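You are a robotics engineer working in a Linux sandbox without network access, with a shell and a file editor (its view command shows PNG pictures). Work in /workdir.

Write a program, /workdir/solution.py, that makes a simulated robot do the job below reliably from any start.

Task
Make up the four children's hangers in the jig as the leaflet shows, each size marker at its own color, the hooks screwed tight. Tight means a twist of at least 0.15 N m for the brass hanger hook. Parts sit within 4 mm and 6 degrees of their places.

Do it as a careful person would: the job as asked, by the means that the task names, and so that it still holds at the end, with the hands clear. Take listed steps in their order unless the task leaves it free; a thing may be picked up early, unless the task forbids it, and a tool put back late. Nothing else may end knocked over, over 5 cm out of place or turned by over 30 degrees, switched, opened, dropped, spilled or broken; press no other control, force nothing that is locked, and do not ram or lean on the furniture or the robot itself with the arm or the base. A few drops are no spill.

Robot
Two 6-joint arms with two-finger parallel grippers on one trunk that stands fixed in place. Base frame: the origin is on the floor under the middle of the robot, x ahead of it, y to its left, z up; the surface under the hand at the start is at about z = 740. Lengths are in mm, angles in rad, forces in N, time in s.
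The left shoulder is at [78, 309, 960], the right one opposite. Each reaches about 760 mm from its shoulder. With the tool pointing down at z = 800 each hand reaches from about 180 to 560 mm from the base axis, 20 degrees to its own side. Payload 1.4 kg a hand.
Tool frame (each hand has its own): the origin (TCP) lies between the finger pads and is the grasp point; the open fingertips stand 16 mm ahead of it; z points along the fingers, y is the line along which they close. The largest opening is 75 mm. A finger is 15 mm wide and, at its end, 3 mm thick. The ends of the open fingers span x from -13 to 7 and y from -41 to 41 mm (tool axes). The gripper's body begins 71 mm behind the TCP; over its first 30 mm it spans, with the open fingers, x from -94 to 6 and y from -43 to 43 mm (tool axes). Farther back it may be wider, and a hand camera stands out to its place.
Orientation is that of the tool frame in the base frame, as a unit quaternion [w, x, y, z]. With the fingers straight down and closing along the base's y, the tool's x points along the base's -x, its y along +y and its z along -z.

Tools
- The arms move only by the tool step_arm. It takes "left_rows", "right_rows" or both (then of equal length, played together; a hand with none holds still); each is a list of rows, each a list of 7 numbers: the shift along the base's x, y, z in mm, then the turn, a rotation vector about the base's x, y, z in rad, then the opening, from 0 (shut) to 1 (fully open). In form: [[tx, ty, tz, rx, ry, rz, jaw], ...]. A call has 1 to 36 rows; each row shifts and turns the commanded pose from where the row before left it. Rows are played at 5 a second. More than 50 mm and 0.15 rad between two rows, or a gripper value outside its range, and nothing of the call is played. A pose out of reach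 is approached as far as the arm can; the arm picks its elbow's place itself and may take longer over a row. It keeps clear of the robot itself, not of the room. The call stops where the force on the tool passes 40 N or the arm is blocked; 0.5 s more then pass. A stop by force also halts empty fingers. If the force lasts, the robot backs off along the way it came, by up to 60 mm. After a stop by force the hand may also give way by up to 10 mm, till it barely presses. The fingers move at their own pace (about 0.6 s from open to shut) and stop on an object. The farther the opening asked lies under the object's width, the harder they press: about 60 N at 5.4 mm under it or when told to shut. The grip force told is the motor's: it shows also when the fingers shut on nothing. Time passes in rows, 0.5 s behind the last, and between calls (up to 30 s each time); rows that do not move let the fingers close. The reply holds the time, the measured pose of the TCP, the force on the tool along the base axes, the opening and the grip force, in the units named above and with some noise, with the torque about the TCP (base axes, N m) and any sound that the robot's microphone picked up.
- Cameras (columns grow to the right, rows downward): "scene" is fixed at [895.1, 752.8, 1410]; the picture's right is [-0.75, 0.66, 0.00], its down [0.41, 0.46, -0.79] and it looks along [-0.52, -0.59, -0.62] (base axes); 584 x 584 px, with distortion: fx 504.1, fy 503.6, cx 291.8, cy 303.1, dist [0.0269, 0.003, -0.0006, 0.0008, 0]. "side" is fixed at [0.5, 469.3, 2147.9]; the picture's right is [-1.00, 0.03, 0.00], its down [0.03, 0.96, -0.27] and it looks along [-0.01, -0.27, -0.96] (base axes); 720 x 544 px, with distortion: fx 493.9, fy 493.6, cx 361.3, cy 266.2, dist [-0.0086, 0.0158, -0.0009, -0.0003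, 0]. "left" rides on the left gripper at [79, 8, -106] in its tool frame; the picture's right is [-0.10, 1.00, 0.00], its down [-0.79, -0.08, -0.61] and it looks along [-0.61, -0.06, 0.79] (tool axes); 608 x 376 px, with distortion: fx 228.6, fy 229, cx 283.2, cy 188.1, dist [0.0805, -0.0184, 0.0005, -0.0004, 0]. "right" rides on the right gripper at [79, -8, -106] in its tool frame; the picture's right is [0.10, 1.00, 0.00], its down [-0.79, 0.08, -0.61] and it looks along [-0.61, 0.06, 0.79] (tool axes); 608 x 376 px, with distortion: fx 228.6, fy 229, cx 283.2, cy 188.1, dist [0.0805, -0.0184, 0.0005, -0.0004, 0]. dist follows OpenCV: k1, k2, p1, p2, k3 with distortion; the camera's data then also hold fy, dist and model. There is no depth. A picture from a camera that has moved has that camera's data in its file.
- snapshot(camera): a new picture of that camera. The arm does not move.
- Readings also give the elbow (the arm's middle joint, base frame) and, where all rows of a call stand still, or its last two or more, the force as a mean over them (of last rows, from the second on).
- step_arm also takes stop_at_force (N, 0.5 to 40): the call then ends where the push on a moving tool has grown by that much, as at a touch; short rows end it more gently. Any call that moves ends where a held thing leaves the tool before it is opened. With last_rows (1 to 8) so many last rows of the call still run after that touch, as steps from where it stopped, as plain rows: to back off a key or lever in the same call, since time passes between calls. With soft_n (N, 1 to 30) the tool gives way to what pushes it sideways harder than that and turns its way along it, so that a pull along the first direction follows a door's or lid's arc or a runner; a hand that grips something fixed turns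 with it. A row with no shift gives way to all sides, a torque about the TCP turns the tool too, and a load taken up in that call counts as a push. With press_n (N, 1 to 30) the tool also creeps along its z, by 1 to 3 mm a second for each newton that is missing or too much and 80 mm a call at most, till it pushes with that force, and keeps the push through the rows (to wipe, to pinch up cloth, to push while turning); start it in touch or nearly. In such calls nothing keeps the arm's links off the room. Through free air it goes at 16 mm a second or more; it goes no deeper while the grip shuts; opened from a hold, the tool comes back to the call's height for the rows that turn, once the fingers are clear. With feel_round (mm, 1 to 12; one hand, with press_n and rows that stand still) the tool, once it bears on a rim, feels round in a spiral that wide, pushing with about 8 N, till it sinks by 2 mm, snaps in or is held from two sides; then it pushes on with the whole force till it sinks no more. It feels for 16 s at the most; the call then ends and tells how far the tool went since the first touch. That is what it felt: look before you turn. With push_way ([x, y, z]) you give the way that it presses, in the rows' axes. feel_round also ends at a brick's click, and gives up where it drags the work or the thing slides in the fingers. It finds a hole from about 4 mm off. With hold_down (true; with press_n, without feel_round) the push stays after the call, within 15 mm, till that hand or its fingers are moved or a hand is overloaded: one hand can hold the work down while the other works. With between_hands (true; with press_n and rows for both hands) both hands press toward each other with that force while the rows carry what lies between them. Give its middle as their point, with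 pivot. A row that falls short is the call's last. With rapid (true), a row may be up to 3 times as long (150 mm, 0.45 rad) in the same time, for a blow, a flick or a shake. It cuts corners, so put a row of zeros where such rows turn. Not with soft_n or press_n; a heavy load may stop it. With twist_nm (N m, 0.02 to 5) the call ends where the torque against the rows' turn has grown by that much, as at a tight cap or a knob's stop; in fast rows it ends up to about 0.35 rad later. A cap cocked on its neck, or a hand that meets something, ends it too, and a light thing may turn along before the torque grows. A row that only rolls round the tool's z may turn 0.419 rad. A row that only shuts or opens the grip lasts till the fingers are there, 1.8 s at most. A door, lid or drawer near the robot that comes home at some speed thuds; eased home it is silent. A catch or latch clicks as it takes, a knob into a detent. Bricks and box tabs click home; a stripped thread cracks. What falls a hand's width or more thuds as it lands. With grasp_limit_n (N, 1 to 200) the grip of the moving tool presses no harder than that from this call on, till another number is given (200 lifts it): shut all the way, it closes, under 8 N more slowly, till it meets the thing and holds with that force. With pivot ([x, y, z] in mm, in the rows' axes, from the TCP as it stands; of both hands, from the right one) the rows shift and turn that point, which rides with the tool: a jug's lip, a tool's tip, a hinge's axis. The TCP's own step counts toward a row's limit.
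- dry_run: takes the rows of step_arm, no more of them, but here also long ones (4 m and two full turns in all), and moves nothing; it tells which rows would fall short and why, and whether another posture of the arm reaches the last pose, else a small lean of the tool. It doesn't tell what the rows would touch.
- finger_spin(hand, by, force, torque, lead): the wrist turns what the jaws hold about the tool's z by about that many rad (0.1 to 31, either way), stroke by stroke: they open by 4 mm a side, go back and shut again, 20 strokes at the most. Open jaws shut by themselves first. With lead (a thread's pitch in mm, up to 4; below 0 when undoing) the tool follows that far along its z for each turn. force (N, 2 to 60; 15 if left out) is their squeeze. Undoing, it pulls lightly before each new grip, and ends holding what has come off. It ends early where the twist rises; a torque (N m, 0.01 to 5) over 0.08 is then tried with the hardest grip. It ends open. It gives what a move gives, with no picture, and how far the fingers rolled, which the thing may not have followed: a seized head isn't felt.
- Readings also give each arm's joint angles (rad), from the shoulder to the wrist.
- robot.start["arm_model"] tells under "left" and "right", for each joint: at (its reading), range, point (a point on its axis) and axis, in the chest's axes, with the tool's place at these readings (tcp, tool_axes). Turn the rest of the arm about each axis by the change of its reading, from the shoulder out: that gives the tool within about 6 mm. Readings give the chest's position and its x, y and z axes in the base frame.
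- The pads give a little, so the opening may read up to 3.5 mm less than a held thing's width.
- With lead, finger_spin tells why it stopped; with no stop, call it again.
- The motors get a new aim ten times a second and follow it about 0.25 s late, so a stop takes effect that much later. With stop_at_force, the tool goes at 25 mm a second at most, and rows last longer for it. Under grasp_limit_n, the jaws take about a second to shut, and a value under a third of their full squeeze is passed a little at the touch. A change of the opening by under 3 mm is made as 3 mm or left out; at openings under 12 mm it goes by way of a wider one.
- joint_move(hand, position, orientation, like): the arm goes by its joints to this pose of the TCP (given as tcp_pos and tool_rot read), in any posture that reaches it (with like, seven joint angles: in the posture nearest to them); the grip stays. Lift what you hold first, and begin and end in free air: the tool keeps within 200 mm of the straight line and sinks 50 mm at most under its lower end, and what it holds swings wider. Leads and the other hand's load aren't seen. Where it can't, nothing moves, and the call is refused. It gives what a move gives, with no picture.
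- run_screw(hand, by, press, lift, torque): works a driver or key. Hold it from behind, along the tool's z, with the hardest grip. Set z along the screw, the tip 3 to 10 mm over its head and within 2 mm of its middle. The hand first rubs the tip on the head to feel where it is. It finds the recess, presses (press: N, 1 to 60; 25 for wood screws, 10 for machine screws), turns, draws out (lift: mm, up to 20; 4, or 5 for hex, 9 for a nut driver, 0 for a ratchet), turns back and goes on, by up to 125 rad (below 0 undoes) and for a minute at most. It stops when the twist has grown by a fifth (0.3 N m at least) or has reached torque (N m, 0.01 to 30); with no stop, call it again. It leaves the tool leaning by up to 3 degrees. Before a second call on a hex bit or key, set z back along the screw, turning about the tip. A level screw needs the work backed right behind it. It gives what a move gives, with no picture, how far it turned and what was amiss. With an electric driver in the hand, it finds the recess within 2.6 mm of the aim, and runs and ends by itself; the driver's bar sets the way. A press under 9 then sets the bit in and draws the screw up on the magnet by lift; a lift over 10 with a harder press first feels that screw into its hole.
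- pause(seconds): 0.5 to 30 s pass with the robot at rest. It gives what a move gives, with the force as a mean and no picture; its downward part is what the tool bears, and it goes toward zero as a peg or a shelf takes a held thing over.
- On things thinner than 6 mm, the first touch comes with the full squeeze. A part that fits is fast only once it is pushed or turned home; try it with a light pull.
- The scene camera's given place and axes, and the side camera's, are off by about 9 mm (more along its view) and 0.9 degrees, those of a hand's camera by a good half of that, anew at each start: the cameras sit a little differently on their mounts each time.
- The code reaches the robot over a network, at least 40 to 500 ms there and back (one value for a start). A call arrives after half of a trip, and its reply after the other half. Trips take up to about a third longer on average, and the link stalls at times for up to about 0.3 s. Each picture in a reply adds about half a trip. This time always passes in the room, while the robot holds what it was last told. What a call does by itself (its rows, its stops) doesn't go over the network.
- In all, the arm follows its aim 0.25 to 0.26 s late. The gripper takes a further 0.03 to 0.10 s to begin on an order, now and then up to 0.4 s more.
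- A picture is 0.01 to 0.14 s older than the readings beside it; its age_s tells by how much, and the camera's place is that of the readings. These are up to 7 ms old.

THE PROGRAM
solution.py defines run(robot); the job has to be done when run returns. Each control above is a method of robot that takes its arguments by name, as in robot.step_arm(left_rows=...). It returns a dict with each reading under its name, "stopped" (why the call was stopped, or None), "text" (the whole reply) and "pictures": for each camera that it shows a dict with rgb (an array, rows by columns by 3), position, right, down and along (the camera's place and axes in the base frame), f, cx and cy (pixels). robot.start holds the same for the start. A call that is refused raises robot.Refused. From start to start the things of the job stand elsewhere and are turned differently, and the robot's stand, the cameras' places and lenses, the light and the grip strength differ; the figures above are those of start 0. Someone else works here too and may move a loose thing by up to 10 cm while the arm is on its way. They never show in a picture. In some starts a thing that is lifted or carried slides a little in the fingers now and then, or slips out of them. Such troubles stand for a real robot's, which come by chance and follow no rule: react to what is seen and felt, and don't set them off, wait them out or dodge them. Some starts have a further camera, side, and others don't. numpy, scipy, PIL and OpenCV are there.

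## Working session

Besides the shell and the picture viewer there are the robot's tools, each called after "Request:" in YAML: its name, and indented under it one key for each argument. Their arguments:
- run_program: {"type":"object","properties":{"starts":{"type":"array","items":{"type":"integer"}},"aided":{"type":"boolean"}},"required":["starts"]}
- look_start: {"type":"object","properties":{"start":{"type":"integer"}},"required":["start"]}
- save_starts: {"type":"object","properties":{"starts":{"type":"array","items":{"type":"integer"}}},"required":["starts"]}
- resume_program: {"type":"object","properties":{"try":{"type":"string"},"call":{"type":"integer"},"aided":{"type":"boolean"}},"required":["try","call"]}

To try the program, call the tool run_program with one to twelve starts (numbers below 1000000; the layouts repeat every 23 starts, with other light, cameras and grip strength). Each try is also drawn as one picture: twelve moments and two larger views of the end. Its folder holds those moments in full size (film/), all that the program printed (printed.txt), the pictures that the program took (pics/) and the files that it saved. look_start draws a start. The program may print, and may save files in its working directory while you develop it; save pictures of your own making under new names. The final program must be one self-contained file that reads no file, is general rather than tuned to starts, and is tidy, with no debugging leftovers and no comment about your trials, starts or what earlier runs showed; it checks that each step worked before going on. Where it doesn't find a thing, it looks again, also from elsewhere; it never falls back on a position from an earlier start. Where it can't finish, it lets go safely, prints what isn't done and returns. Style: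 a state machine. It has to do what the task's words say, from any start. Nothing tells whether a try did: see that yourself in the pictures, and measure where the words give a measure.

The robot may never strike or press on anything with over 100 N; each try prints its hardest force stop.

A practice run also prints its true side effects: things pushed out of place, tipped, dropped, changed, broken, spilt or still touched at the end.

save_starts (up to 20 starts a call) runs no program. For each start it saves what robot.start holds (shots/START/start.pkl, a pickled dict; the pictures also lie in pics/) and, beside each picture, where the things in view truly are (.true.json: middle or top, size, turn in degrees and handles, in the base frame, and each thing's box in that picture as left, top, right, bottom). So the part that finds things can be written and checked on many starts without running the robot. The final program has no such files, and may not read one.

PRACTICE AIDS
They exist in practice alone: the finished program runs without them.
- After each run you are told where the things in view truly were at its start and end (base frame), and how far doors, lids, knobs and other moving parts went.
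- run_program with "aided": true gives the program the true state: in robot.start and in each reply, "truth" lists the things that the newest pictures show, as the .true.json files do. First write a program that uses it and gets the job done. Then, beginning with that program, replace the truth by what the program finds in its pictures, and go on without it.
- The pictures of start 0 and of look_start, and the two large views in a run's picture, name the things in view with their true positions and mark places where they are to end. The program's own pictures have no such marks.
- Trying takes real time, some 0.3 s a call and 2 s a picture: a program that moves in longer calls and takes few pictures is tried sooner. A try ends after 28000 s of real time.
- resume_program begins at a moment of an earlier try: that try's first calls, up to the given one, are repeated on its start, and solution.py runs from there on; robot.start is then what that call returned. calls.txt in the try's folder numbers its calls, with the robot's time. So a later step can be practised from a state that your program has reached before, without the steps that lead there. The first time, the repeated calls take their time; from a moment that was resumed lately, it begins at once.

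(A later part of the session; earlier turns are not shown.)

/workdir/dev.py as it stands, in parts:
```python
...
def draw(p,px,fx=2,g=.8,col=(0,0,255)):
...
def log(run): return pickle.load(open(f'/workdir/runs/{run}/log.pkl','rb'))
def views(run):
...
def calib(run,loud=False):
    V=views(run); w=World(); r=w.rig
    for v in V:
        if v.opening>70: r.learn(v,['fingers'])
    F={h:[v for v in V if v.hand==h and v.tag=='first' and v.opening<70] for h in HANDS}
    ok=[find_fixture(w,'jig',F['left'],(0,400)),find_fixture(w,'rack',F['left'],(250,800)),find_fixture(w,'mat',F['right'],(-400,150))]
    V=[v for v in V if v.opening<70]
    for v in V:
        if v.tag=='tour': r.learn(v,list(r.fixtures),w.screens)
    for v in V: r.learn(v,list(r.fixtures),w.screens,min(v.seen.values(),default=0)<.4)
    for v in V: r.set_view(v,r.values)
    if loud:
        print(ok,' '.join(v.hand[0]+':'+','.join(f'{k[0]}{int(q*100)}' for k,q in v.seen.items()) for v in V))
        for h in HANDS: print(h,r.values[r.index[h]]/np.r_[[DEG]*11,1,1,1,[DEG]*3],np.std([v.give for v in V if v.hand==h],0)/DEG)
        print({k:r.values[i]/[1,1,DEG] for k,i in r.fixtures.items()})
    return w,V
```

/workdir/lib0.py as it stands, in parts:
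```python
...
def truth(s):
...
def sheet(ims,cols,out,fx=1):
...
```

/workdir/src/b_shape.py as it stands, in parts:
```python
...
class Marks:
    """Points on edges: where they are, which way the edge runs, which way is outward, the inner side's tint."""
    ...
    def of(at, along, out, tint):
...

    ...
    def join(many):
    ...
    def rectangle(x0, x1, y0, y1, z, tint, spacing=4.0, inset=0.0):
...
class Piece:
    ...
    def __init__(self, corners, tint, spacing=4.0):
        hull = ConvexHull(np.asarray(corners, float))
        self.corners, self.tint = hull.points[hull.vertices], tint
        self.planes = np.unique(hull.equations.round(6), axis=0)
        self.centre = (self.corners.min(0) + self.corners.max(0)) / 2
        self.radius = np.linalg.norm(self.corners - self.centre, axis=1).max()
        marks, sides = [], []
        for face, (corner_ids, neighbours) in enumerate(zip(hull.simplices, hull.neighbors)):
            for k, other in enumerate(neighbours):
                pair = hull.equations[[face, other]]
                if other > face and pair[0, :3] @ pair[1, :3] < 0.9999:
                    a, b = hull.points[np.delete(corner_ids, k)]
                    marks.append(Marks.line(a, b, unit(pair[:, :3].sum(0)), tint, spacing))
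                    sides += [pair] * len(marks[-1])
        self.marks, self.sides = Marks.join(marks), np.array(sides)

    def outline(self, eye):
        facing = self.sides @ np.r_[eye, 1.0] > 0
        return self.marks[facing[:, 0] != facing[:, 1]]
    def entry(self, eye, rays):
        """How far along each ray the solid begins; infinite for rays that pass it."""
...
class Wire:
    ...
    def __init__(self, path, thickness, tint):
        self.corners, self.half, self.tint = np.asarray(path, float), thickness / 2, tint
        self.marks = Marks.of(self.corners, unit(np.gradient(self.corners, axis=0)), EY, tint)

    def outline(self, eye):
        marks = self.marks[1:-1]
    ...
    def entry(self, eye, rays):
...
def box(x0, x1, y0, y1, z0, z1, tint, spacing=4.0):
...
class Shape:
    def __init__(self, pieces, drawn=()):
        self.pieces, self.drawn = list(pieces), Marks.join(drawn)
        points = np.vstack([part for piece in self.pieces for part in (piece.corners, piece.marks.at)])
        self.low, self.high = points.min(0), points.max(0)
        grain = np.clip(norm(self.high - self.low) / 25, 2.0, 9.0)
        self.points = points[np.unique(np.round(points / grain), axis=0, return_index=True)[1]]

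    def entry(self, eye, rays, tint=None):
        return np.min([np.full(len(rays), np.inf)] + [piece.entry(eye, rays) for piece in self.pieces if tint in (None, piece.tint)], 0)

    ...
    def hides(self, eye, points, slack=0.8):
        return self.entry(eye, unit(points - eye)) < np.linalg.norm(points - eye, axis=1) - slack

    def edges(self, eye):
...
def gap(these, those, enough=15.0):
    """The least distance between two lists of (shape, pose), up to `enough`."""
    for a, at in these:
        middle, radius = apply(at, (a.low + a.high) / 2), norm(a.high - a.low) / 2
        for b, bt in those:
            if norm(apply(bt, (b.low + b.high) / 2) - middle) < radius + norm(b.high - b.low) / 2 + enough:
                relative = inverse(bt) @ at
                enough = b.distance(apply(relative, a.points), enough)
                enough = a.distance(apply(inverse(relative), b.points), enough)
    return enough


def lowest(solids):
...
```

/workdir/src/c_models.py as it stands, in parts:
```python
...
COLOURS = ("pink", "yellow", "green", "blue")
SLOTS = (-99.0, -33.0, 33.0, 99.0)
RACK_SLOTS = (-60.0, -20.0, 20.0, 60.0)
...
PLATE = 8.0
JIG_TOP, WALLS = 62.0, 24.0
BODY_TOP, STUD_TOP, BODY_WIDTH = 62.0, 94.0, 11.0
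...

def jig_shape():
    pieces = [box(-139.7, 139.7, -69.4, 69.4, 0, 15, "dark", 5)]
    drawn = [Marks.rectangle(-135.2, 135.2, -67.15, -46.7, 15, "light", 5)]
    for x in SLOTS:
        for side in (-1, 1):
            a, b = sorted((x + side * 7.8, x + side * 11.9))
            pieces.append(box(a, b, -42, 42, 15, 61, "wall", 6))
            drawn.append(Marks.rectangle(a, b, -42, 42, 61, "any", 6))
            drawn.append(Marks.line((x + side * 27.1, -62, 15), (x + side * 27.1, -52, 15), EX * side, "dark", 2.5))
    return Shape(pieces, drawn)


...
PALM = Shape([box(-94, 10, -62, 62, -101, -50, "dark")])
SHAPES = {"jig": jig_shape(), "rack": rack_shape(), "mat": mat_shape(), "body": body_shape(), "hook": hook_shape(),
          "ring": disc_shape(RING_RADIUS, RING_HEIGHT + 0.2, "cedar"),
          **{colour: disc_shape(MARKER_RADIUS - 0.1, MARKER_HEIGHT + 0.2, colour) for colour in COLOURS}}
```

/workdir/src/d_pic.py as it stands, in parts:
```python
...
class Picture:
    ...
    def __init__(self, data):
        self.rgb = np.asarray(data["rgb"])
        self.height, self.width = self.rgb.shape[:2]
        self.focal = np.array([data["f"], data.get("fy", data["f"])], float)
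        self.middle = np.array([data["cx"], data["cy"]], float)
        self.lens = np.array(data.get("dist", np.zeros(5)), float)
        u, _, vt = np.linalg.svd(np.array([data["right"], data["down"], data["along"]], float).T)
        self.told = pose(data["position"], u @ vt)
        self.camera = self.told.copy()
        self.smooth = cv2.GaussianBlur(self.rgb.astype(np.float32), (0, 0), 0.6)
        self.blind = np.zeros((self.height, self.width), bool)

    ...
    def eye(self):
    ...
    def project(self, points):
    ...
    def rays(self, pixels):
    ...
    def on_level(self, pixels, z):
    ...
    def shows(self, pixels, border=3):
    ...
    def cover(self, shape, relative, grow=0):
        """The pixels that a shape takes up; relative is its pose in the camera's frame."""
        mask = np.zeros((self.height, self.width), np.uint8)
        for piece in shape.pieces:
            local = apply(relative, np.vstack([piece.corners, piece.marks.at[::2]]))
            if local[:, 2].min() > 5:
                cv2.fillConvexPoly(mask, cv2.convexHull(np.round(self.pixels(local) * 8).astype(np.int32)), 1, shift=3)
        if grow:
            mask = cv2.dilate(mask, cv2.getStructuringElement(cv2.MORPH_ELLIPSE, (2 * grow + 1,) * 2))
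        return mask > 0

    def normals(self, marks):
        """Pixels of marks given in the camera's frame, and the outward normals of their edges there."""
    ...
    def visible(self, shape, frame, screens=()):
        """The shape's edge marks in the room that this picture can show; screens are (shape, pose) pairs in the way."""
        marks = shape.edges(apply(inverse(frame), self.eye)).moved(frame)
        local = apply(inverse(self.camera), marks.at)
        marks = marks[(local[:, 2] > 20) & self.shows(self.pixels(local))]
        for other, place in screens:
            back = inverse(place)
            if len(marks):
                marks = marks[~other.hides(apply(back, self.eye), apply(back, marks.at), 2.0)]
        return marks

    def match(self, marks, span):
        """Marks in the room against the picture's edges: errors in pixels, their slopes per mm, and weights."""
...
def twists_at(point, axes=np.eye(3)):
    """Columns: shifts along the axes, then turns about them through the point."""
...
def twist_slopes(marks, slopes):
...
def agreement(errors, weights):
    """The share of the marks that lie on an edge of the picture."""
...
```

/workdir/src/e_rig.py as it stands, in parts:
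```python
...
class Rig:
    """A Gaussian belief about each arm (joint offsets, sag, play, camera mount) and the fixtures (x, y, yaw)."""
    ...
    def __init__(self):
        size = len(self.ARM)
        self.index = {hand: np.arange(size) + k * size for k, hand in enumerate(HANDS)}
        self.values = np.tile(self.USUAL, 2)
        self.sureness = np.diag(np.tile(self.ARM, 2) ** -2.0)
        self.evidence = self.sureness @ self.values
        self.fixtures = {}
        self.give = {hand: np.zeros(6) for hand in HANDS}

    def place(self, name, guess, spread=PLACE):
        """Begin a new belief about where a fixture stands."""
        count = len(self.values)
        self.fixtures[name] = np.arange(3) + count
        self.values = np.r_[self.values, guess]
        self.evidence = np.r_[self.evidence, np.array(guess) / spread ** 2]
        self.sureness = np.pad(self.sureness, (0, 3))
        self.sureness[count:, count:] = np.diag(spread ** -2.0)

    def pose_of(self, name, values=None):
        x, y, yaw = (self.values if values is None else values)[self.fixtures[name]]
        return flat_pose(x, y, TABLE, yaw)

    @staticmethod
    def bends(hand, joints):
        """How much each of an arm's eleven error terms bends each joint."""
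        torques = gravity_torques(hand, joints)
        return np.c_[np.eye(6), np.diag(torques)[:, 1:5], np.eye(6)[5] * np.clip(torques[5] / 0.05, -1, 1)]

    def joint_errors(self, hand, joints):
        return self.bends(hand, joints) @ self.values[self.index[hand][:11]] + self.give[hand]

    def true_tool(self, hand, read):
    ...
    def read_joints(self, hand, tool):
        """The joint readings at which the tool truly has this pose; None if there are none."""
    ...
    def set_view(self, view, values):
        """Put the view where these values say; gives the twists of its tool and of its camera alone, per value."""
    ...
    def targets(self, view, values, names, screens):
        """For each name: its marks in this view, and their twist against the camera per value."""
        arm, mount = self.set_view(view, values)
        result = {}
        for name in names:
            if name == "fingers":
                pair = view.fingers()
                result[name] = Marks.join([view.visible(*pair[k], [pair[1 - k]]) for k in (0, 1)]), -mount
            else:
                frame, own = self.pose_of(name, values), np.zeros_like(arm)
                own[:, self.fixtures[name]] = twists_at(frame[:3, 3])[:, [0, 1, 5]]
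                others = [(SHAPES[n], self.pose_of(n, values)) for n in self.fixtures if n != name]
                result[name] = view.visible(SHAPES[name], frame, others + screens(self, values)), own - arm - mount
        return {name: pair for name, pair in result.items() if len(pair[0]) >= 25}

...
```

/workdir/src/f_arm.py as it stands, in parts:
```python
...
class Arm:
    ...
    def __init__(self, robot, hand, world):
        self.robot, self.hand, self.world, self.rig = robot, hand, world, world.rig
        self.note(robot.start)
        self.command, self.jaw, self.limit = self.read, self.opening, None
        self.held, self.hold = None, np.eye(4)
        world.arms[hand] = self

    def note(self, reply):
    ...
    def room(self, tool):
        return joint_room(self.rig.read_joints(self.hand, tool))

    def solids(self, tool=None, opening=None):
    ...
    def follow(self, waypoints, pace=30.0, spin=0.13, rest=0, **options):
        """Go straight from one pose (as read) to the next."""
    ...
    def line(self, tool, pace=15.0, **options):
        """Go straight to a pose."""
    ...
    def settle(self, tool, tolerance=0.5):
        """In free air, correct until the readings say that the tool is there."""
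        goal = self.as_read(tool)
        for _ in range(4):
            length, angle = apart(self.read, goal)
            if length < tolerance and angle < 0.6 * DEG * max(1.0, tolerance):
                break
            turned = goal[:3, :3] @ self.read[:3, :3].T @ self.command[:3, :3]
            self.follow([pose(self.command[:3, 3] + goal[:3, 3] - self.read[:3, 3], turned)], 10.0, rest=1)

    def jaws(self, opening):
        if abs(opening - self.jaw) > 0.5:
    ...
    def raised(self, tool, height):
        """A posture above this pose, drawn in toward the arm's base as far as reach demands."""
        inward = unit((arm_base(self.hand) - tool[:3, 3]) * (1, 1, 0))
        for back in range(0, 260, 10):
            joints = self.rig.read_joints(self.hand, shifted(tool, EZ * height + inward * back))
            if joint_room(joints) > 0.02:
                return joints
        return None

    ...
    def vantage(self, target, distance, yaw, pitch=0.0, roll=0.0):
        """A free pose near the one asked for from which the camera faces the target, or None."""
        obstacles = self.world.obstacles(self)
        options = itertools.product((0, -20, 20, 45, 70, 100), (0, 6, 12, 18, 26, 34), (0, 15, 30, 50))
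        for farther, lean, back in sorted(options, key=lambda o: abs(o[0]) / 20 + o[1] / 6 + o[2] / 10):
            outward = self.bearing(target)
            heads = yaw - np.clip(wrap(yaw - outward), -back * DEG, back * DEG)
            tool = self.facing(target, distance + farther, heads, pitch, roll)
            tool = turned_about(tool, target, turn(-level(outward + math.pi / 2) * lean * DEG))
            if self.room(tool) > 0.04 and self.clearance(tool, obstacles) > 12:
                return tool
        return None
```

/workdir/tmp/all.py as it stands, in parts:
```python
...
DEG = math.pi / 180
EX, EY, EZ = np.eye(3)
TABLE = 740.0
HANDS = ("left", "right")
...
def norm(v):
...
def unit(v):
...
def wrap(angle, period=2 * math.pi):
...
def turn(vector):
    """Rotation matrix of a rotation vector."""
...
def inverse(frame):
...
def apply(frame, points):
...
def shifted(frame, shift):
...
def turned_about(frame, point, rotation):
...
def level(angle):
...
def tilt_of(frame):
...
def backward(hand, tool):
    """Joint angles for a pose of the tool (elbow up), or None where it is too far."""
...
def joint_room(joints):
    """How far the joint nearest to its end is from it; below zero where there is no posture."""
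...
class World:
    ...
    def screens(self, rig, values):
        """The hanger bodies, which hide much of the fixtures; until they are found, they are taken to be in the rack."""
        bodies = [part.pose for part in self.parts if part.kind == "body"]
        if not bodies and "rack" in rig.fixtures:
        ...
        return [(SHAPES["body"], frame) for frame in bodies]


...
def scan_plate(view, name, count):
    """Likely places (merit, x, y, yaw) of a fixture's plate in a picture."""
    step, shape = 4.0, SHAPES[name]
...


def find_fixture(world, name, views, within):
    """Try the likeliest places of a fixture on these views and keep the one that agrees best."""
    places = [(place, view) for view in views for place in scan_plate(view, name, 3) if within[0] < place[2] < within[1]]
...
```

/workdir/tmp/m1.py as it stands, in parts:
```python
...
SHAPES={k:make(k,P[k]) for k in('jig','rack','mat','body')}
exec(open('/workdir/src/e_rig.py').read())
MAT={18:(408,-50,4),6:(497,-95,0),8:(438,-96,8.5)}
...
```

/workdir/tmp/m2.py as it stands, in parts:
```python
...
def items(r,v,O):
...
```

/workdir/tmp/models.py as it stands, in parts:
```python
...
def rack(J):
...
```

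View /workdir/tmp/a.png

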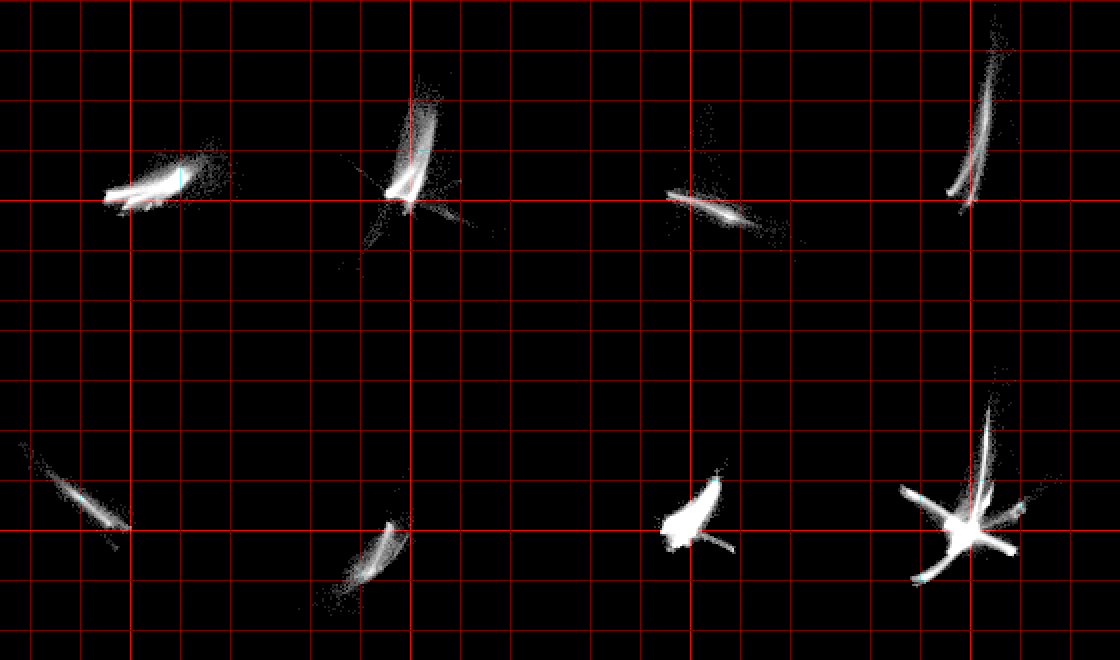

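```bash
cd /workdir && python3 - <<'E'
import re
def sub(f,a,b,n=1):
    s=open(f).read(); assert s.count(a)>=1,(f,a); open(f,'w').write(s.replace(a,b) if n==0 else s.replace(a,b,n))
# arm fixes
sub('src/f_arm.py','''        return joint_room(self.rig.read_joints(self.hand, tool))
''','''        """How far the joints are from their ends, both as they read and as they truly stand."""
        return min(joint_room(self.rig.read_joints(self.hand, tool)), joint_room(backward(self.hand, tool)))
''')
sub('src/f_arm.py','''            self.follow([pose(self.command[:3, 3] + goal[:3, 3] - self.read[:3, 3], turned)], 10.0, rest=1)
''','''            self.follow([pose(self.command[:3, 3] + goal[:3, 3] - self.read[:3, 3], turned)], 10.0, rest=1)
            self.command = goal
''')
sub('src/f_arm.py','''            joints = self.rig.read_joints(self.hand, shifted(tool, EZ * height + inward * back))
            if joint_room(joints) > 0.02:
                return joints
''','''            above = shifted(tool, EZ * height + inward * back)
            if self.room(above) > self.margin:
                return self.rig.read_joints(self.hand, above)
''')
sub('src/f_arm.py','self.room(tool) > 0.04 and','self.room(tool) > self.margin and')
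sub('src/f_arm.py','''        self.held, self.hold = None, np.eye(4)
''','''        self.held, self.hold = None, np.eye(4)
        self.margin = 0.12
''')
# shapes: core points
sub('src/b_shape.py','''        self.points = points[np.unique(np.round(points / grain), axis=0, return_index=True)[1]]
''','''        self.points = points[np.unique(np.round(points / grain), axis=0, return_index=True)[1]]
        self.middle = (self.low + self.high) / 2
        self.core = np.vstack([np.zeros((0, 3))] + [piece.core for piece in self.pieces if piece.tint])
''')
sub('src/b_shape.py','''        self.marks, self.sides = Marks.join(marks), np.array(sides)
''','''        self.marks, self.sides = Marks.join(marks), np.array(sides)
        rim = self.corners[::max(1, len(self.corners) // 12) | 1]
        self.core = rim + 0.2 * (self.corners.mean(0) - rim)
''')
sub('src/b_shape.py','''        self.marks = Marks.of(self.corners, unit(np.gradient(self.corners, axis=0)), EY, tint)
''','''        self.marks = Marks.of(self.corners, unit(np.gradient(self.corners, axis=0)), EY, tint)
        self.core = self.corners[1::3]
''')
sub('src/b_shape.py','''        middle, radius = apply(at, (a.low + a.high) / 2), norm(a.high - a.low) / 2''','''        middle, radius = apply(at, a.middle), norm(a.high - a.low) / 2''')
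sub('src/b_shape.py','apply(bt, (b.low + b.high) / 2)','apply(bt, b.middle)')
# jig with or without strip
sub('src/c_models.py','''def jig_shape():
    pieces = [box(-139.7, 139.7, -69.4, 69.4, 0, 15, "dark", 5)]
    drawn = [Marks.rectangle(-135.2, 135.2, -67.15, -46.7, 15, "light", 5)]
''','''def jig_shape(strip):
    """The strip with the colour patches lies on the -y side; without it the jig looks the same both ways round."""
    pieces = [box(-139.7, 139.7, -69.4, 69.4, 0, 15, "dark", 5)]
    drawn, patches = [], [Marks.rectangle(-135.2, 135.2, -67.15, -46.7, 15, "light", 5)]
''')
sub('src/c_models.py','''            drawn.append(Marks.line((x + side * 27.1, -62, 15), (x + side * 27.1, -52, 15), EX * side, "dark", 2.5))
    return Shape(pieces, drawn)''','''            patches.append(Marks.line((x + side * 27.1, -62, 15), (x + side * 27.1, -52, 15), EX * side, "dark", 2.5))
    return Shape(pieces, drawn + patches * strip)''')
sub('src/c_models.py','SHAPES = {"jig": jig_shape(), "rack"','PLAIN_JIG = jig_shape(False)\nSHAPES = {"jig": jig_shape(True), "rack"')
sub('src/e_rig.py','''        self.fixtures = {}
''','''        self.fixtures, self.shapes = {}, {}
''')
sub('src/e_rig.py','''    def place(self, name, guess, spread=PLACE):
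        """Begin a new belief about where a fixture stands."""
        count = len(self.values)
        self.fixtures[name] = np.arange(3) + count
''','''    def place(self, name, shape, guess, spread=PLACE):
        """Begin a new belief about where a fixture stands."""
        count = len(self.values)
        self.fixtures[name], self.shapes[name] = np.arange(3) + count, shape
''')
sub('src/e_rig.py','''[(SHAPES[n], self.pose_of(n, values)) for n in self.fixtures if n != name]
                result[name] = view.visible(SHAPES[name],''','''[(self.shapes[n], self.pose_of(n, values)) for n in self.fixtures if n != name]
                result[name] = view.visible(self.shapes[name],''')
sub('src/e_rig.py','''    def place(self, name''','''    def copy(self):
        twin = copy.copy(self)
        vars(twin).update({name: value.copy() for name, value in vars(self).items()})
        return twin

    def place(self, name''')
E
cat > src/g_world.py <<'E'


# ======================================================================================
# What is known of the work place
# ======================================================================================

class Part:
    """A thing of the job. Its pose is kept against a fixture, so that it moves with what is learnt of that."""

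    def __init__(self, kind, rig, anchor, frame):
        self.kind, self.shape, self.rig = kind, SHAPES[kind], rig
        self.slot, self.trials = None, 0
        self.put(frame, anchor)

    def put(self, frame, anchor=None):
        self.anchor = anchor or self.anchor
        self.local = inverse(self.rig.pose_of(self.anchor)) @ frame

    @property
    def pose(self):
        return self.rig.pose_of(self.anchor) @ self.local

    @property
    def at(self):
        return apply(self.pose, self.shape.middle)

    @property
    def solid(self):
        return self.shape, self.pose


class World:
    def __init__(self):
        self.rig = Rig()
        self.arms, self.white = {}, {}
        self.parts, self.patches = [], []
        self.unknown = [(Shape([box(150, 900, -700, 900, 0, 125, None, 60)]), pose(EZ * TABLE))]

    def fixture(self, name):
        return self.rig.pose_of(name)

    def add(self, kind, anchor, frame):
        self.parts.append(Part(kind, self.rig, anchor, frame))
        return self.parts[-1]

    def standing(self):
        """The parts that no hand holds."""
        held = [arm.held for arm in self.arms.values()]
        return [part for part in self.parts if part not in held]

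    def solids(self, but=()):
        solids = [(SHAPES[name], self.fixture(name)) for name in self.rig.fixtures if name not in but]
        return solids + [part.solid for part in self.standing() if part not in but]

    def obstacles(self, arm, but=()):
        others = [solid for other in self.arms.values() if other is not arm and other not in but for solid in other.solids()]
        return self.unknown + self.solids(but) + others

    def screens(self, rig, values):
        """The hanger bodies, which hide much of the fixtures; until they are found, they are taken to be in the rack."""
        bodies = [rig.pose_of(part.anchor, values) @ part.local for part in self.standing() if part.kind == "body"]
        if not self.parts and "rack" in rig.fixtures:
            bodies = [rig.pose_of("rack", values) @ pose((0, y, PLATE)) for y in RACK_SLOTS]
        return [(SHAPES["body"], frame) for frame in bodies]

    def learn(self, view, fresh=True):
        self.rig.learn(view, list(self.rig.fixtures), self.screens, fresh)

    def ground(self, point):
        """The height of the table, or of a fixture's plate, under a point."""
        for name, height in (("mat", PLATE), ("rack", PLATE), ("jig", JIG_PLATE)):
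            if (np.abs(apply(inverse(self.fixture(name)), point)[:2]) < SHAPES[name].high[:2]).all():
                return TABLE + height
        return TABLE

    def likeness(self, view, kind):
        """For each pixel, from 0 to 1, how much its colour is that of this kind of part."""
        chroma = view.chroma - self.white[view.hand]
        shares, misses = [], []
        for ground in GROUND_HUES:
            way, rest = np.float32(HUES[kind]) - ground, chroma - ground
            shares.append(rest @ way / (way @ way))
            misses.append(np.abs(rest @ unit((way[1], -way[0]))))
        share = np.minimum(*shares)
        return np.float32(np.clip((share - 0.3) / 0.35, 0, 1) * np.clip((0.12 + 0.13 * share - np.minimum(*misses)) / 0.1, 0, 1))


# ======================================================================================
# Finding the fixtures
# ======================================================================================

def ground_map(view, image, z, xs, ys):
    """An image of the view laid out on a level at height z, and where the view shows that level."""
    points = np.stack(np.broadcast_arrays(xs[:, None], ys[None, :], float(z)), -1)
    pixels, shown = view.locate(points)
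    return view.sample(image, pixels), shown


def table_hue(views):
    """The colour cast of a camera, read from the bare table."""
    hues = []
    for view in views:
        image = np.dstack([view.chroma, view.smooth.mean(2)])
        values, shown = ground_map(view, image, TABLE, np.arange(330, 640, 6), np.arange(-400, 750, 6))
        values = values[shown]
        hues.append(values[values[:, 2] > np.median(values[:, 2]), :2])
    return np.median(np.vstack(hues), 0)


def scan_plate(view, name, count):
    """Likely places (merit, x, y, yaw) of a fixture's plate in a picture."""
    step, shape = 4.0, SHAPES[name]
    xs, ys = np.arange(80, 880, step), np.arange(-560, 860, step)
    colours, shown = ground_map(view, np.log(view.smooth + 8), TABLE + PLATE, xs, ys)
    green = cv2.blur(colours @ np.float32([-0.5, 1, -0.5]), (3, 3))
    dark = -cv2.blur(colours.mean(2), (3, 3))
    layers = np.stack([green / 0.12, dark / 0.6] if name != "jig" else [dark / 0.6, (dark - 5 * green) / 0.6])
    rim = Marks.rectangle(shape.low[0], shape.high[0], shape.low[1], shape.high[1], 0, "any", 24)
    edge, found = 48, []
    size = len(xs) - 2 * edge, len(ys) - 2 * edge
    for yaw in np.arange(0, 180, 5) * DEG:
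        merit = np.zeros(size, np.float32)
        for at, out in zip(rim.at, rim.out):
            probes = [np.round((turn(EZ * yaw) @ (at + out * k))[:2] / step).astype(int) + edge for k in (-10, 10)]
            inner, outer = (np.s_[..., i:i + size[0], j:j + size[1]] for i, j in probes)
            merit += np.clip((layers[inner] - layers[outer]).min(0), -0.3, 1) * (shown[inner] & shown[outer])
        i, j = np.unravel_index(merit.argmax(), size)
        found.append((merit[i, j] / len(rim), xs[i + edge], ys[j + edge], wrap(yaw, math.pi)))
    best = []
    for place in sorted(found, reverse=True):
        if all(math.dist(place[1:3], other[1:3]) > 40 or abs(wrap(place[3] - other[3], math.pi)) > 15 * DEG for other in best):
            best.append(place)
    return best[:count]


def find_fixture(world, name, views, within):
    """Try the likeliest places of a fixture on these views and keep the one that agrees best."""
    shape = PLAIN_JIG if name == "jig" else SHAPES[name]
    places = [(place, view) for view in views for place in scan_plate(view, name, 3) if within[0] < place[2] < within[1]]
    best, tried = (0.0, None, None), []
    for (_, x, y, yaw), source in sorted(places, key=lambda pair: -pair[0][0]):
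        if len(tried) >= 5 or best[0] > 0.6 or any(math.dist((x, y), t[:2]) < 25 and abs(wrap(yaw - t[2], math.pi)) < 8 * DEG for t in tried):
            continue
        tried.append((x, y, yaw))
        trial, copies = world.rig.copy(), [copy.copy(view) for view in sorted(views, key=lambda v: v is not source)]
        trial.place(name, shape, (x, y, yaw))
        for view in copies:
            trial.learn(view, list(trial.fixtures), world.screens)
        seen = [view.seen[name] for view in copies if name in view.seen]
        merit = sum(seen) / (len(seen) + 0.3)
        if merit > best[0]:
            best = merit, trial.values[trial.fixtures[name]], source
    if best[0] < 0.35:
        return False
    world.rig.place(name, shape, best[1], np.array([12, 12, 3 * DEG]))
    for view in sorted(views, key=lambda v: v is not best[2]):
        world.learn(view)
    return True


def read_patches(world, views):
    """Find the jig's strip, and which colour lies at each slot. Tells whether that is plain to see."""
    spots = np.array([[[(k * (x + dx), k * -57, JIG_PLATE) for dx in range(-20, 21, 8)] for x in SLOTS] for k in (1, -1)])
    votes = np.zeros((2, 4, 4))
    for view in views:
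        pixels, shown = view.locate(apply(world.fixture("jig"), spots.reshape(8, -1, 3)))
        for k, colour in enumerate(COLOURS):
            votes[..., k] += (view.sample(world.likeness(view, colour), pixels) * shown).mean(1).reshape(2, 4)
    readings = [(votes[side, range(4), order], side, order) for side in (0, 1) for order in itertools.permutations(range(4))]
    support, side, order = max(readings, key=lambda reading: reading[0].sum())
    if support.min() < 0.5:
        return False
    world.patches = [COLOURS[k] for k in order]
    world.rig.place("jig", SHAPES["jig"], world.rig.values[world.rig.fixtures["jig"]] + (0, 0, side * math.pi))
    return True
E
cat > src/h_parts.py <<'E'


# ======================================================================================
# Finding and measuring parts
# ======================================================================================

ANY_POSE = np.array([5, 5, 5, 12 * DEG, 12 * DEG, 12 * DEG])
SAME_LEVEL = np.array([5, 5, 0.3, 0.5 * DEG, 0.5 * DEG, 6 * DEG])


def fit(shape, frame, views, spread, screens=(), spans=(3, 2.5, 2, 2), axes=np.eye(3)):
    """Lay a shape on the edges in the views; spread is how far it may shift and turn along these axes.

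    Gives its pose and the share of its edges that agree, which is None where too little of it shows."""
    total, judged = np.zeros(6), []
    for span in spans:
        centre = apply(frame, shape.middle)
        basis, sureness, pull, judged = twists_at(centre, axes), np.diag(spread ** -2.0), -total / spread ** 2, []
        for view in views:
            marks = view.visible(shape, frame, screens)
            if len(marks) >= 8:
                errors, slopes, weights = view.match(marks, span)
                slopes = twist_slopes(marks, slopes) @ basis
                sureness += slopes.T * weights @ slopes / 0.7 ** 2
                pull -= slopes.T * weights @ errors / 0.7 ** 2
                judged.append((errors, weights))
        step = np.linalg.solve(sureness, pull)
        total += step
        frame = shifted(turned_about(frame, centre, turn(axes @ step[3:])), axes @ step[:3])
    return frame, agreement(*np.hstack(judged)) if judged else None


class Hunt:
    """A search by colour for one kind of part in some views."""

    def __init__(self, world, kind, views, but=()):
        self.world, self.kind, self.shape, self.views = world, kind, SHAPES[kind], views
        self.maps = [world.likeness(view, kind) for view in views]
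        self.open = [~view.blind for view in views]
        self.random = np.random.default_rng(0)
        self.rule_out(STRIP, world.fixture("jig"))
        for part in world.standing():
            if part not in but and math.dist(HUES[part.kind], HUES[kind]) < 0.45:
                self.rule_out(*part.solid)

    def rule_out(self, shape, frame):
        for view, free in zip(self.views, self.open):
            free &= ~view.cover(shape, inverse(view.camera) @ frame, 1)

    def merit(self, positions, rotations, blur):
        """For each trial pose, how much of the shape falls on its colour."""
        points = positions[:, None] + (self.shape.core - self.shape.middle) @ rotations.transpose(0, 2, 1)
        hits, count = 0.0, 0.0
        for view, likeness, free in zip(self.views, self.maps, self.open):
            pixels, shown = view.locate(points)
            image = np.dstack([cv2.GaussianBlur(likeness * free, (0, 0), blur), np.float32(free)])
            values = view.sample(image, pixels) * shown[..., None]
            hits, count = hits + values[..., 0].sum(1), count + values[..., 1].sum(1)
        return hits / (np.maximum(count, len(self.shape.core)) + 0.3 * len(self.shape.core))

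    def climb(self, positions, rotations, shift=4.0, swing=12 * DEG):
        """The best pose to be reached from these trials, and its merit."""
        for blur in (2.0, 1.6, 1.2, 0.9, 0.7, 0.7):
            best = np.argsort(-self.merit(positions, rotations, blur))[:12]
            picks = np.r_[best, self.random.choice(best, 400)]
            steps = self.random.normal(size=(len(picks), 6)) * (np.arange(len(picks)) >= len(best))[:, None]
            positions = positions[picks] + steps[:, :3] * shift
            rotations = Rotation.from_rotvec(steps[:, 3:] * swing).as_matrix() @ rotations[picks]
            shift, swing = 0.62 * shift, 0.65 * swing
        merit = self.merit(positions, rotations, 0.5)
        return pose(positions[merit.argmax()], rotations[merit.argmax()]) @ pose(-self.shape.middle), merit.max()

    def trials(self, view, pixels, count=3000):
        """Poses in which the part might rest and show at these pixels."""
        random, flat = self.random, self.kind in ("hook", "body")
        lying = random.random(count) < {"ring": 0.1, "hook": 0.8, "body": 0.7}.get(self.kind, 0.4)
        angles = np.c_[random.uniform(0, 2 * math.pi, count), lying * math.pi / 2 + random.normal(0, 7 * DEG, count),
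                       random.integers(2, size=count) * math.pi]
        rotations = Rotation.from_euler("ZXZ", angles).as_matrix()
        core = (self.shape.core - self.shape.middle) @ rotations.transpose(0, 2, 1)
        heights = TABLE - core[..., 2].min(1) + np.where(random.random(count) < 0.85, random.uniform(1, 12, count), random.uniform(12, 70, count))
        spot = core[np.arange(count), random.integers(core.shape[1], size=count)] * (1.0 if flat else 0.5)
        return view.on_level(pixels[random.integers(len(pixels), size=count)], heights + spot[:, 2]) - spot, rotations

    def blobs(self):
        """Patches of the colour over the table that nothing known explains, the likeliest first."""
        found, usual = [], LOOKS_AS_LARGE_AS[self.kind]
        for view, likeness, free in zip(self.views, self.maps, self.open):
            count, labels, stats, centres = cv2.connectedComponentsWithStats(np.uint8((likeness > 0.5) & free))
            for label, place in zip(range(1, count), view.on_level(centres[1:], TABLE + 12) if count > 1 else []):
                sight = place - view.eye
                area = stats[label, cv2.CC_STAT_AREA] * (sight @ view.camera[:3, 2]) ** 3 / norm(sight) / view.focal.prod()
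                if 200 < place[0] < 850 and -480 < place[1] < 800 and norm(sight) < 560 and 0.2 * usual < area < 6 * usual:
                    rank = abs(math.log(area / usual)) + norm(sight) / 200 - likeness[labels == label].mean()
                    found.append((rank, view, np.argwhere(labels == label)[:, ::-1]))
        return sorted(found, key=lambda blob: blob[0])

    def measure(self, frame, screens):
        """The fitted pose, or None where edges or colours do not bear it out."""
        frame, agreed = fit(self.shape, frame, self.views, ANY_POSE, screens)
        merit = self.merit(apply(frame, self.shape.middle)[None], frame[None, :3, :3], 0.5)[0]
        sound = (agreed or 0) > 0.4 and merit > 0.35 and -5 < lowest([(self.shape, frame)]) - TABLE < 110
        return frame if sound else None

    def find(self, wanted):
        """Poses of up to so many parts."""
        poses, screens = [], self.world.solids()
        for _, view, pixels in self.blobs()[:8 + 5 * wanted]:
            while len(poses) < wanted:
                pixels = pixels[self.open[self.views.index(view)][pixels[:, 1], pixels[:, 0]]]
                frame, merit = self.climb(*self.trials(view, pixels)) if len(pixels) > 12 else (None, 0)
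                frame = self.measure(frame, screens) if merit > 0.3 else None
                if frame is None:
                    break
                poses.append(frame)
                self.rule_out(self.shape, frame)
        return poses


def at_rest(world, kind, frame):
    """A pose with what is known of how things rest: a disc that is nearly flat on the ground is flat on it."""
    if kind in ("body", "hook"):
        return frame
    if frame[2, 2] < 0:
        frame = frame @ pose(rotation=turn(EX * math.pi))
    height = world.ground(frame[:3, 3]) + SHAPES[kind].high[2]
    if tilt_of(frame) < 9 * DEG and abs(frame[2, 3] - height) < 3.5:
        return pose((*frame[:2, 3], height))
    return frame


def take_stock(world, views):
    """Measure the loose parts that these views show anew, drop those that are gone, and seek the missing ones."""
    for kind, total in COUNTS.items():
        for part in [part for part in world.standing() if part.kind == kind and part.slot is None]:
            showing = [view for view in views if view.shows_well(*part.solid)]
            if showing:
                hunt = Hunt(world, kind, showing, [part])
                frame = hunt.measure(part.pose, world.solids([part]))
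                if frame is None:
                    world.parts.remove(part)
                else:
                    part.put(at_rest(world, kind, frame))
        missing = total - sum(part.kind == kind for part in world.parts)
        for frame in Hunt(world, kind, views).find(missing) if missing else []:
            world.add(kind, "rack" if kind == "body" else "mat", at_rest(world, kind, frame))
E
python3 - <<'E'
def sub(f,a,b,n=1):
    s=open('/workdir/'+f).read(); assert s.count(a)>=1,(f,a); open('/workdir/'+f,'w').write(s.replace(a,b,n))
sub('src/c_models.py','JIG_TOP, WALLS = 62.0, 24.0','JIG_PLATE, JIG_TOP, WALLS = 15.0, 62.0, 24.0')
sub('src/c_models.py','''SLOTS = (-99.0''','''COUNTS = {"body": 4, "ring": 4, **dict.fromkeys(COLOURS, 1), "hook": 4}
# Hues are log(red / green) and log(blue / green), against the table's.
HUES = {"body": (0.22, -0.35), "ring": (0.52, -0.22), "pink": (0.45, 0.17), "yellow": (0.17, -0.9),
        "green": (-0.55, -0.35), "blue": (-0.45, 0.45), "hook": (0.14, -0.58)}
GROUND_HUES = np.float32([(0, 0), (-0.22, -0.05)])
LOOKS_AS_LARGE_AS = {"body": 5000, "ring": 900, **dict.fromkeys(COLOURS, 400), "hook": 650}
SLOTS = (-99.0''')
sub('src/c_models.py','PLAIN_JIG =','STRIP = Shape([box(-138, 138, -69, -45, 13, 17, None)])\nPLAIN_JIG =')
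sub('src/d_pic.py','''        self.blind = np.zeros''','''        logs = np.log(self.smooth + 8)
        self.chroma = logs[..., ::2] - logs[..., 1:2]
        self.blind = np.zeros''')
sub('src/d_pic.py','''    @staticmethod
    def sample(''','''    def locate(self, points):
        """The pixels of points in the room, and whether the picture shows them."""
        local = apply(inverse(self.camera), points)
        pixels = self.pixels(local)
        return pixels, self.shows(pixels) & (local[..., 2] > 20)

    def shows_well(self, shape, frame):
        return norm(apply(frame, shape.middle) - self.eye) < 430 and self.locate(apply(frame, shape.core))[1].mean() > 0.7

    @staticmethod
    def sample(''')
sub('src/d_pic.py','''        local = apply(inverse(self.camera), marks.at)
        marks = marks[(local[:, 2] > 20) & self.shows(self.pixels(local))]
        for other, place in screens:
            back = inverse(place)
            if len(marks):
                marks = marks[~other.hides(apply(back, self.eye), apply(back, marks.at), 2.0)]
''','''        marks = marks[self.locate(marks.at)[1]]
        for other, place in screens:
            back = inverse(place)
            marks = marks[~other.hides(apply(back, self.eye), apply(back, marks.at), 2.0)]
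''')
sub('src/b_shape.py','''        return self.entry(eye, unit(points - eye)) < np.linalg.norm(points - eye, axis=1) - slack
''','''        rays, offset = unit(points - eye), self.middle - eye
        hidden = offset @ offset - (rays @ offset) ** 2 < self.radius ** 2
        if hidden.any():
            hidden[hidden] = self.entry(eye, rays[hidden]) < np.linalg.norm(points[hidden] - eye, axis=1) - slack
        return hidden
''')
sub('src/b_shape.py','''        self.middle = (self.low + self.high) / 2
''','''        self.middle, self.radius = (self.low + self.high) / 2, norm(self.high - self.low) / 2 + 2
''')
sub('src/b_shape.py','''        middle, radius = apply(at, a.middle), norm(a.high - a.low) / 2
''','''        middle = apply(at, a.middle)
''')
sub('src/b_shape.py','radius + norm(b.high - b.low) / 2 + enough','a.radius + b.radius + enough')
sub('src/d_pic.py','''        for piece in shape.pieces:
            local = apply(relative, np.vstack([piece.corners, piece.marks.at[::2]]))
            if local[:, 2].min() > 5:
                cv2.fillConvexPoly(mask, cv2.convexHull(np.round(self.pixels(local) * 8).astype(np.int32)), 1, shift=3)
''','''        for piece in shape.pieces:
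            local = apply(relative, np.vstack([piece.corners, piece.marks.at[::2]]))
            corners = np.round(self.pixels(local[local[:, 2] > 5]) * 8).astype(np.int32)
            if len(corners) and isinstance(piece, Wire):
                width = round(2 * piece.half * self.focal[0] / max(local[:, 2].mean(), 20))
                cv2.polylines(mask, [corners[:len(piece.corners)]], False, 1, max(1, width), shift=3)
            elif len(corners):
                cv2.fillConvexPoly(mask, cv2.convexHull(corners), 1, shift=3)
''')
sub('dev.py','''    for v in V:
        if v.tag=='tour': r.learn(v,list(r.fixtures),w.screens)
''','''    for h in HANDS: w.white[h]=table_hue([v for v in V if v.hand==h])
    for v in V:
        if v.tag=='tour': w.learn(v)
    for v in V: r.set_view(v,r.values)
    ok.append(read_patches(w,V)); ok.append(w.patches)
''')
E
cat > tmp/t5.py <<'E'
import sys; sys.path.insert(0,'/workdir')
from dev import *
ims=[]
for s in map(int,sys.argv[1:]):
    t0=time.time(); w,V=calib(f'009_start{s}',True); T=truth(s); print(s,[(t['centre'],t['yaw']) for t in T if 'jig' in t['name']],round(time.time()-t0,1),w.white)
    for y in RACK_SLOTS: w.add('body','rack',w.fixture('rack')@pose((0,y,PLATE)))
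    t0=time.time(); take_stock(w,[v for v in V if v.hand=='left' and v.seen.get('rack',0)>.4]); take_stock(w,[v for v in V if v.hand=='right' and v.seen.get('mat',0)>.4]); print(time.time()-t0)
    for p in w.parts:
        t=min([t for t in T if p.kind in t['name']],key=lambda t:norm(p.at-t['centre'])); print(p.kind,p.at.round(),(p.at-t['centre']).round(),round(tilt_of(p.pose)/DEG),t['tilt'],end=' | ')
    print()
    R=[v for v in V if v.hand=='right']
    for v in (R[6],R[10]): ims.append(draw(v,np.vstack([v.project(v.visible(*p.solid).at) for p in w.parts]),2)[:560,200:1000])
sheet(ims,2,'tmp/a.png')
E
python3 tmp/t5.py 0 7 16
```

```text
[True, True, True, True, ['pink', 'yellow', 'green', 'blue']] l:j51,r92 l:j54,r92,m55 l:j49,r78,m60 l:r69 l:j48,r95 l:j51,r87,m54 l:j74,r85,m97 l:j54,m69 l:j63,r81,m62 l:j68,r88 l:j49,r90,m55 r:j66,m71 r:j77,r69,m80 r:j70,r89,m77 r:j80,r89,m69 r:j59,r99,m69 r:j82,m74 r:m76 r:j58,m74 r:j5,m12 r:m77 r:j60,m75
left [ 0.58 -1.4  -0.79 -2.14 -0.57  1.33  0.09  0.29  0.67  0.59  0.12 -7.04 -3.67  4.01 -0.24 -0.13  0.09] [0.04 0.06 0.04 0.07 0.12 0.05]
right [-1.52 -0.22 -0.84  0.94  0.16  3.15  0.03  0.28  0.8   0.65  0.15  1.73 -2.11  2.44 -0.13 -0.35 -0.45] [0.04 0.04 0.03 0.07 0.03 0.1 ]
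{'jig': array([513.35, 162.09, 268.9 ]), 'rack': array([531.4 , 417.28,   0.03]), 'mat': array([ 516.49, -156.23,    6.11])}
0 [([508.0, 170.0, 771.0], -90.0)] 9.9 {'left': array([ 0.02, -0.03], dtype=float32), 'right': array([ 0.02, -0.03], dtype=float32)}
13.154580116271973
body [530. 357. 796.] [ 9. -8.  1.] 0 0 | body [529. 397. 796.] [ 8. -8.  1.] 1 0 | body [530. 437. 796.] [10. -8.  1.] 0 0 | body [530. 477. 796.] [11. -8.  1.] 1 0 | ring [442. -76. 753.] [ 0. -8.  1.] 0 0 | ring [523. -71. 753.] [ 0. -9.  1.] 0 0 | hook [ 583. -116.  786.] [  0. -10.  -2.] 0 0 | ring [ 484. -140.  752.] [-0. -8.  0.] 28 0 | ring [ 484. -140.  752.] [-0. -8. -0.] 25 0 | pink [ 498. -192.  756.] [-1. -9.  0.] 0 0 | yellow [523.  -1. 748.] [ 3. -8. -2.] 42 90 | green [ 544. -283.  756.] [-4. -9.  0.] 0 0 | blue [381. -79. 748.] [ 1. -6.  0.] 0 0 | hook [576. -50. 786.] [ 1. -9. -2.] 0 0 | hook [ 554. -187.  753.] [ -2. -11.   0.] 94 95 | hook [ 611. -232.  751.] [ 55. -56.  -2.] 97 95 | 
[True, True, True, True, ['pink', 'yellow', 'green', 'blue']] l:j63,r88,m44 l:j66,r96,m89 l:j70,r74,m74 l:j55,r92 l:j73,r96 l:j69,r69,m69 l:j72,m85 l:j76,m69 l:j87,r83,m69 l:j79,m77 l:j67,r97,m62 r:j74,m81 r:j82,r100,m79 r:j56,r5,m54 r:j76,m87 r:j63,r100,m81 r:j81,m77 r:m82 r:j75,m74 r:j73,m82 r:m81 r:j57,m86
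left [-0.39 -0.74 -1.12 -0.24 -1.48  2.58  0.06  0.28  0.63  0.51  0.14 -3.27 -1.32 -7.62 -0.14 -0.04 -0.13] [0.08 0.06 0.03 0.06 0.11 0.09]
right [-0.21  0.16 -1.94  1.1   0.67 -4.64  0.03  0.39  0.67 -0.35  0.12  5.92 -0.4   5.16  0.14  0.08  0.14] [0.03 0.05 0.04 0.06 0.1  0.15]
{'jig': array([536.76, 279.37, 237.8 ]), 'rack': array([515.84, 559.75,  -7.14]), 'mat': array([496.75, -50.3 ,  -0.33])}
7 [([536.0, 284.0, 771.0], -122.0)] 8.3 {'left': array([ 0.05, -0.1 ], dtype=float32), 'right': array([ 0.05, -0.09], dtype=float32)}
8.49737286567688
body [507. 500. 795.] [ 1. -4.  0.] 0 0 | body [512. 540. 795.] [ 1. -3.  0.] 0 0 | body [517. 579. 796.] [ 1. -4.  1.] 0 0 | body [523. 619. 796.] [ 3. -4.  1.] 1 0 | ring [427.  58. 753.] [-1. -5.  1.] 0 0 | ring [460. -74. 753.] [-1. -5.  1.] 0 0 | pink [515. -97. 756.] [-2. -5.  0.] 0 0 | yellow [506.  72. 756.] [-0. -5.  0.] 0 0 | green [ 496. -149.  756.] [-2. -5.  0.] 0 0 | blue [471. -22. 755.] [-1. -5. -1.] 86 0 | hook [ 582. -186.  749.] [ 11. -91.  -4.] 84 95 | hook [773. 209. 766.] [ 33. 226.  21.] 111 95 | ring [378. -38. 748.] [-1. -5. -1.] 15 15 | ring [ 388. -148.  749.] [-1. -4. -2.] 31 23 | hook [ 570. -102.  753.] [-1. -7. -0.] 95 95 | hook [ 585. -157.  753.] [ 14. -62.   0.] 110 95 | 
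[True, True, True, True, ['pink', 'yellow', 'green', 'blue']] l:j55,r53 l:j45,r3,m70 l:j31,r54,m14 l:r67 l:r76 l:j45,r33,m51 l:j14,r77 l:j34,m52 l:j12,r56,m62 l:j34,r57 l:j44,r29,m45 r:j17,r8,m71 r:j59,r90,m67 r:j63,r92,m63 r:j59,r94 r:j57,r98,m80 r:j62,r96,m66 r:j66,m74 r:j51,r92,m64 r:j7,m13 r:m76 r:j69,m66
left [-0.9   1.98 -2.52 -0.87  0.41  1.96  0.01  0.23  0.72 -1.42  0.17 13.25 -3.89 -7.23 -0.62 -0.41  0.2 ] [0.12 0.04 0.05 0.06 0.12 0.11]
right [ 0.95 -0.6  -1.38 -2.14  0.47  4.09  0.07  0.26  0.51  0.59  0.15 -2.03 -4.64 -1.53  0.23  0.15  0.33] [0.06 0.03 0.03 0.04 0.07 0.13]
{'jig': array([453.94, 178.79,  -3.7 ]), 'rack': array([535.49, 437.36,   7.39]), 'mat': array([ 504.4 , -171.97,  -10.92])}
16 [([451.0, 169.0, 771.0], -5.0)] 13.7 {'left': array([-0.02,  0.04], dtype=float32), 'right': array([ 0.05, -0.02], dtype=float32)}
13.303867101669312
body [544. 378. 797.] [ 2. 11.  2.] 1 0 | body [539. 417. 796.] [ 2. 10.  1.] 1 0 | body [532. 454. 799.] [-1.  7.  4.] 2 0 | body [526. 493. 799.] [-2.  6.  4.] 1 0 | ring [ 431. -191.  753.] [9. 8. 1.] 25 0 | ring [560. -63. 752.] [ 8. 10.  0.] 23 0 | ring [559. -63. 753.] [ 7. 10.  1.] 0 0 | ring [ 443. -126.  751.] [ 7.  8. -1.] 31 0 | pink [ 500. -205.  755.] [11.  8. -1.] 16 0 | yellow [503. -64. 756.] [7. 9. 0.] 0 0 | green [ 487. -284.  756.] [11.  7.  0.] 0 0 | blue [ 533. -121.  755.] [10.  9. -1.] 27 0 | hook [ 602. -185.  752.] [10. 10. -1.] 94 95 | hook [ 555. -283.  786.] [-20. -34.  36.] 1 90 | hook [ 585. -239.  750.] [10. 10. -0.] 88 90 | 
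```

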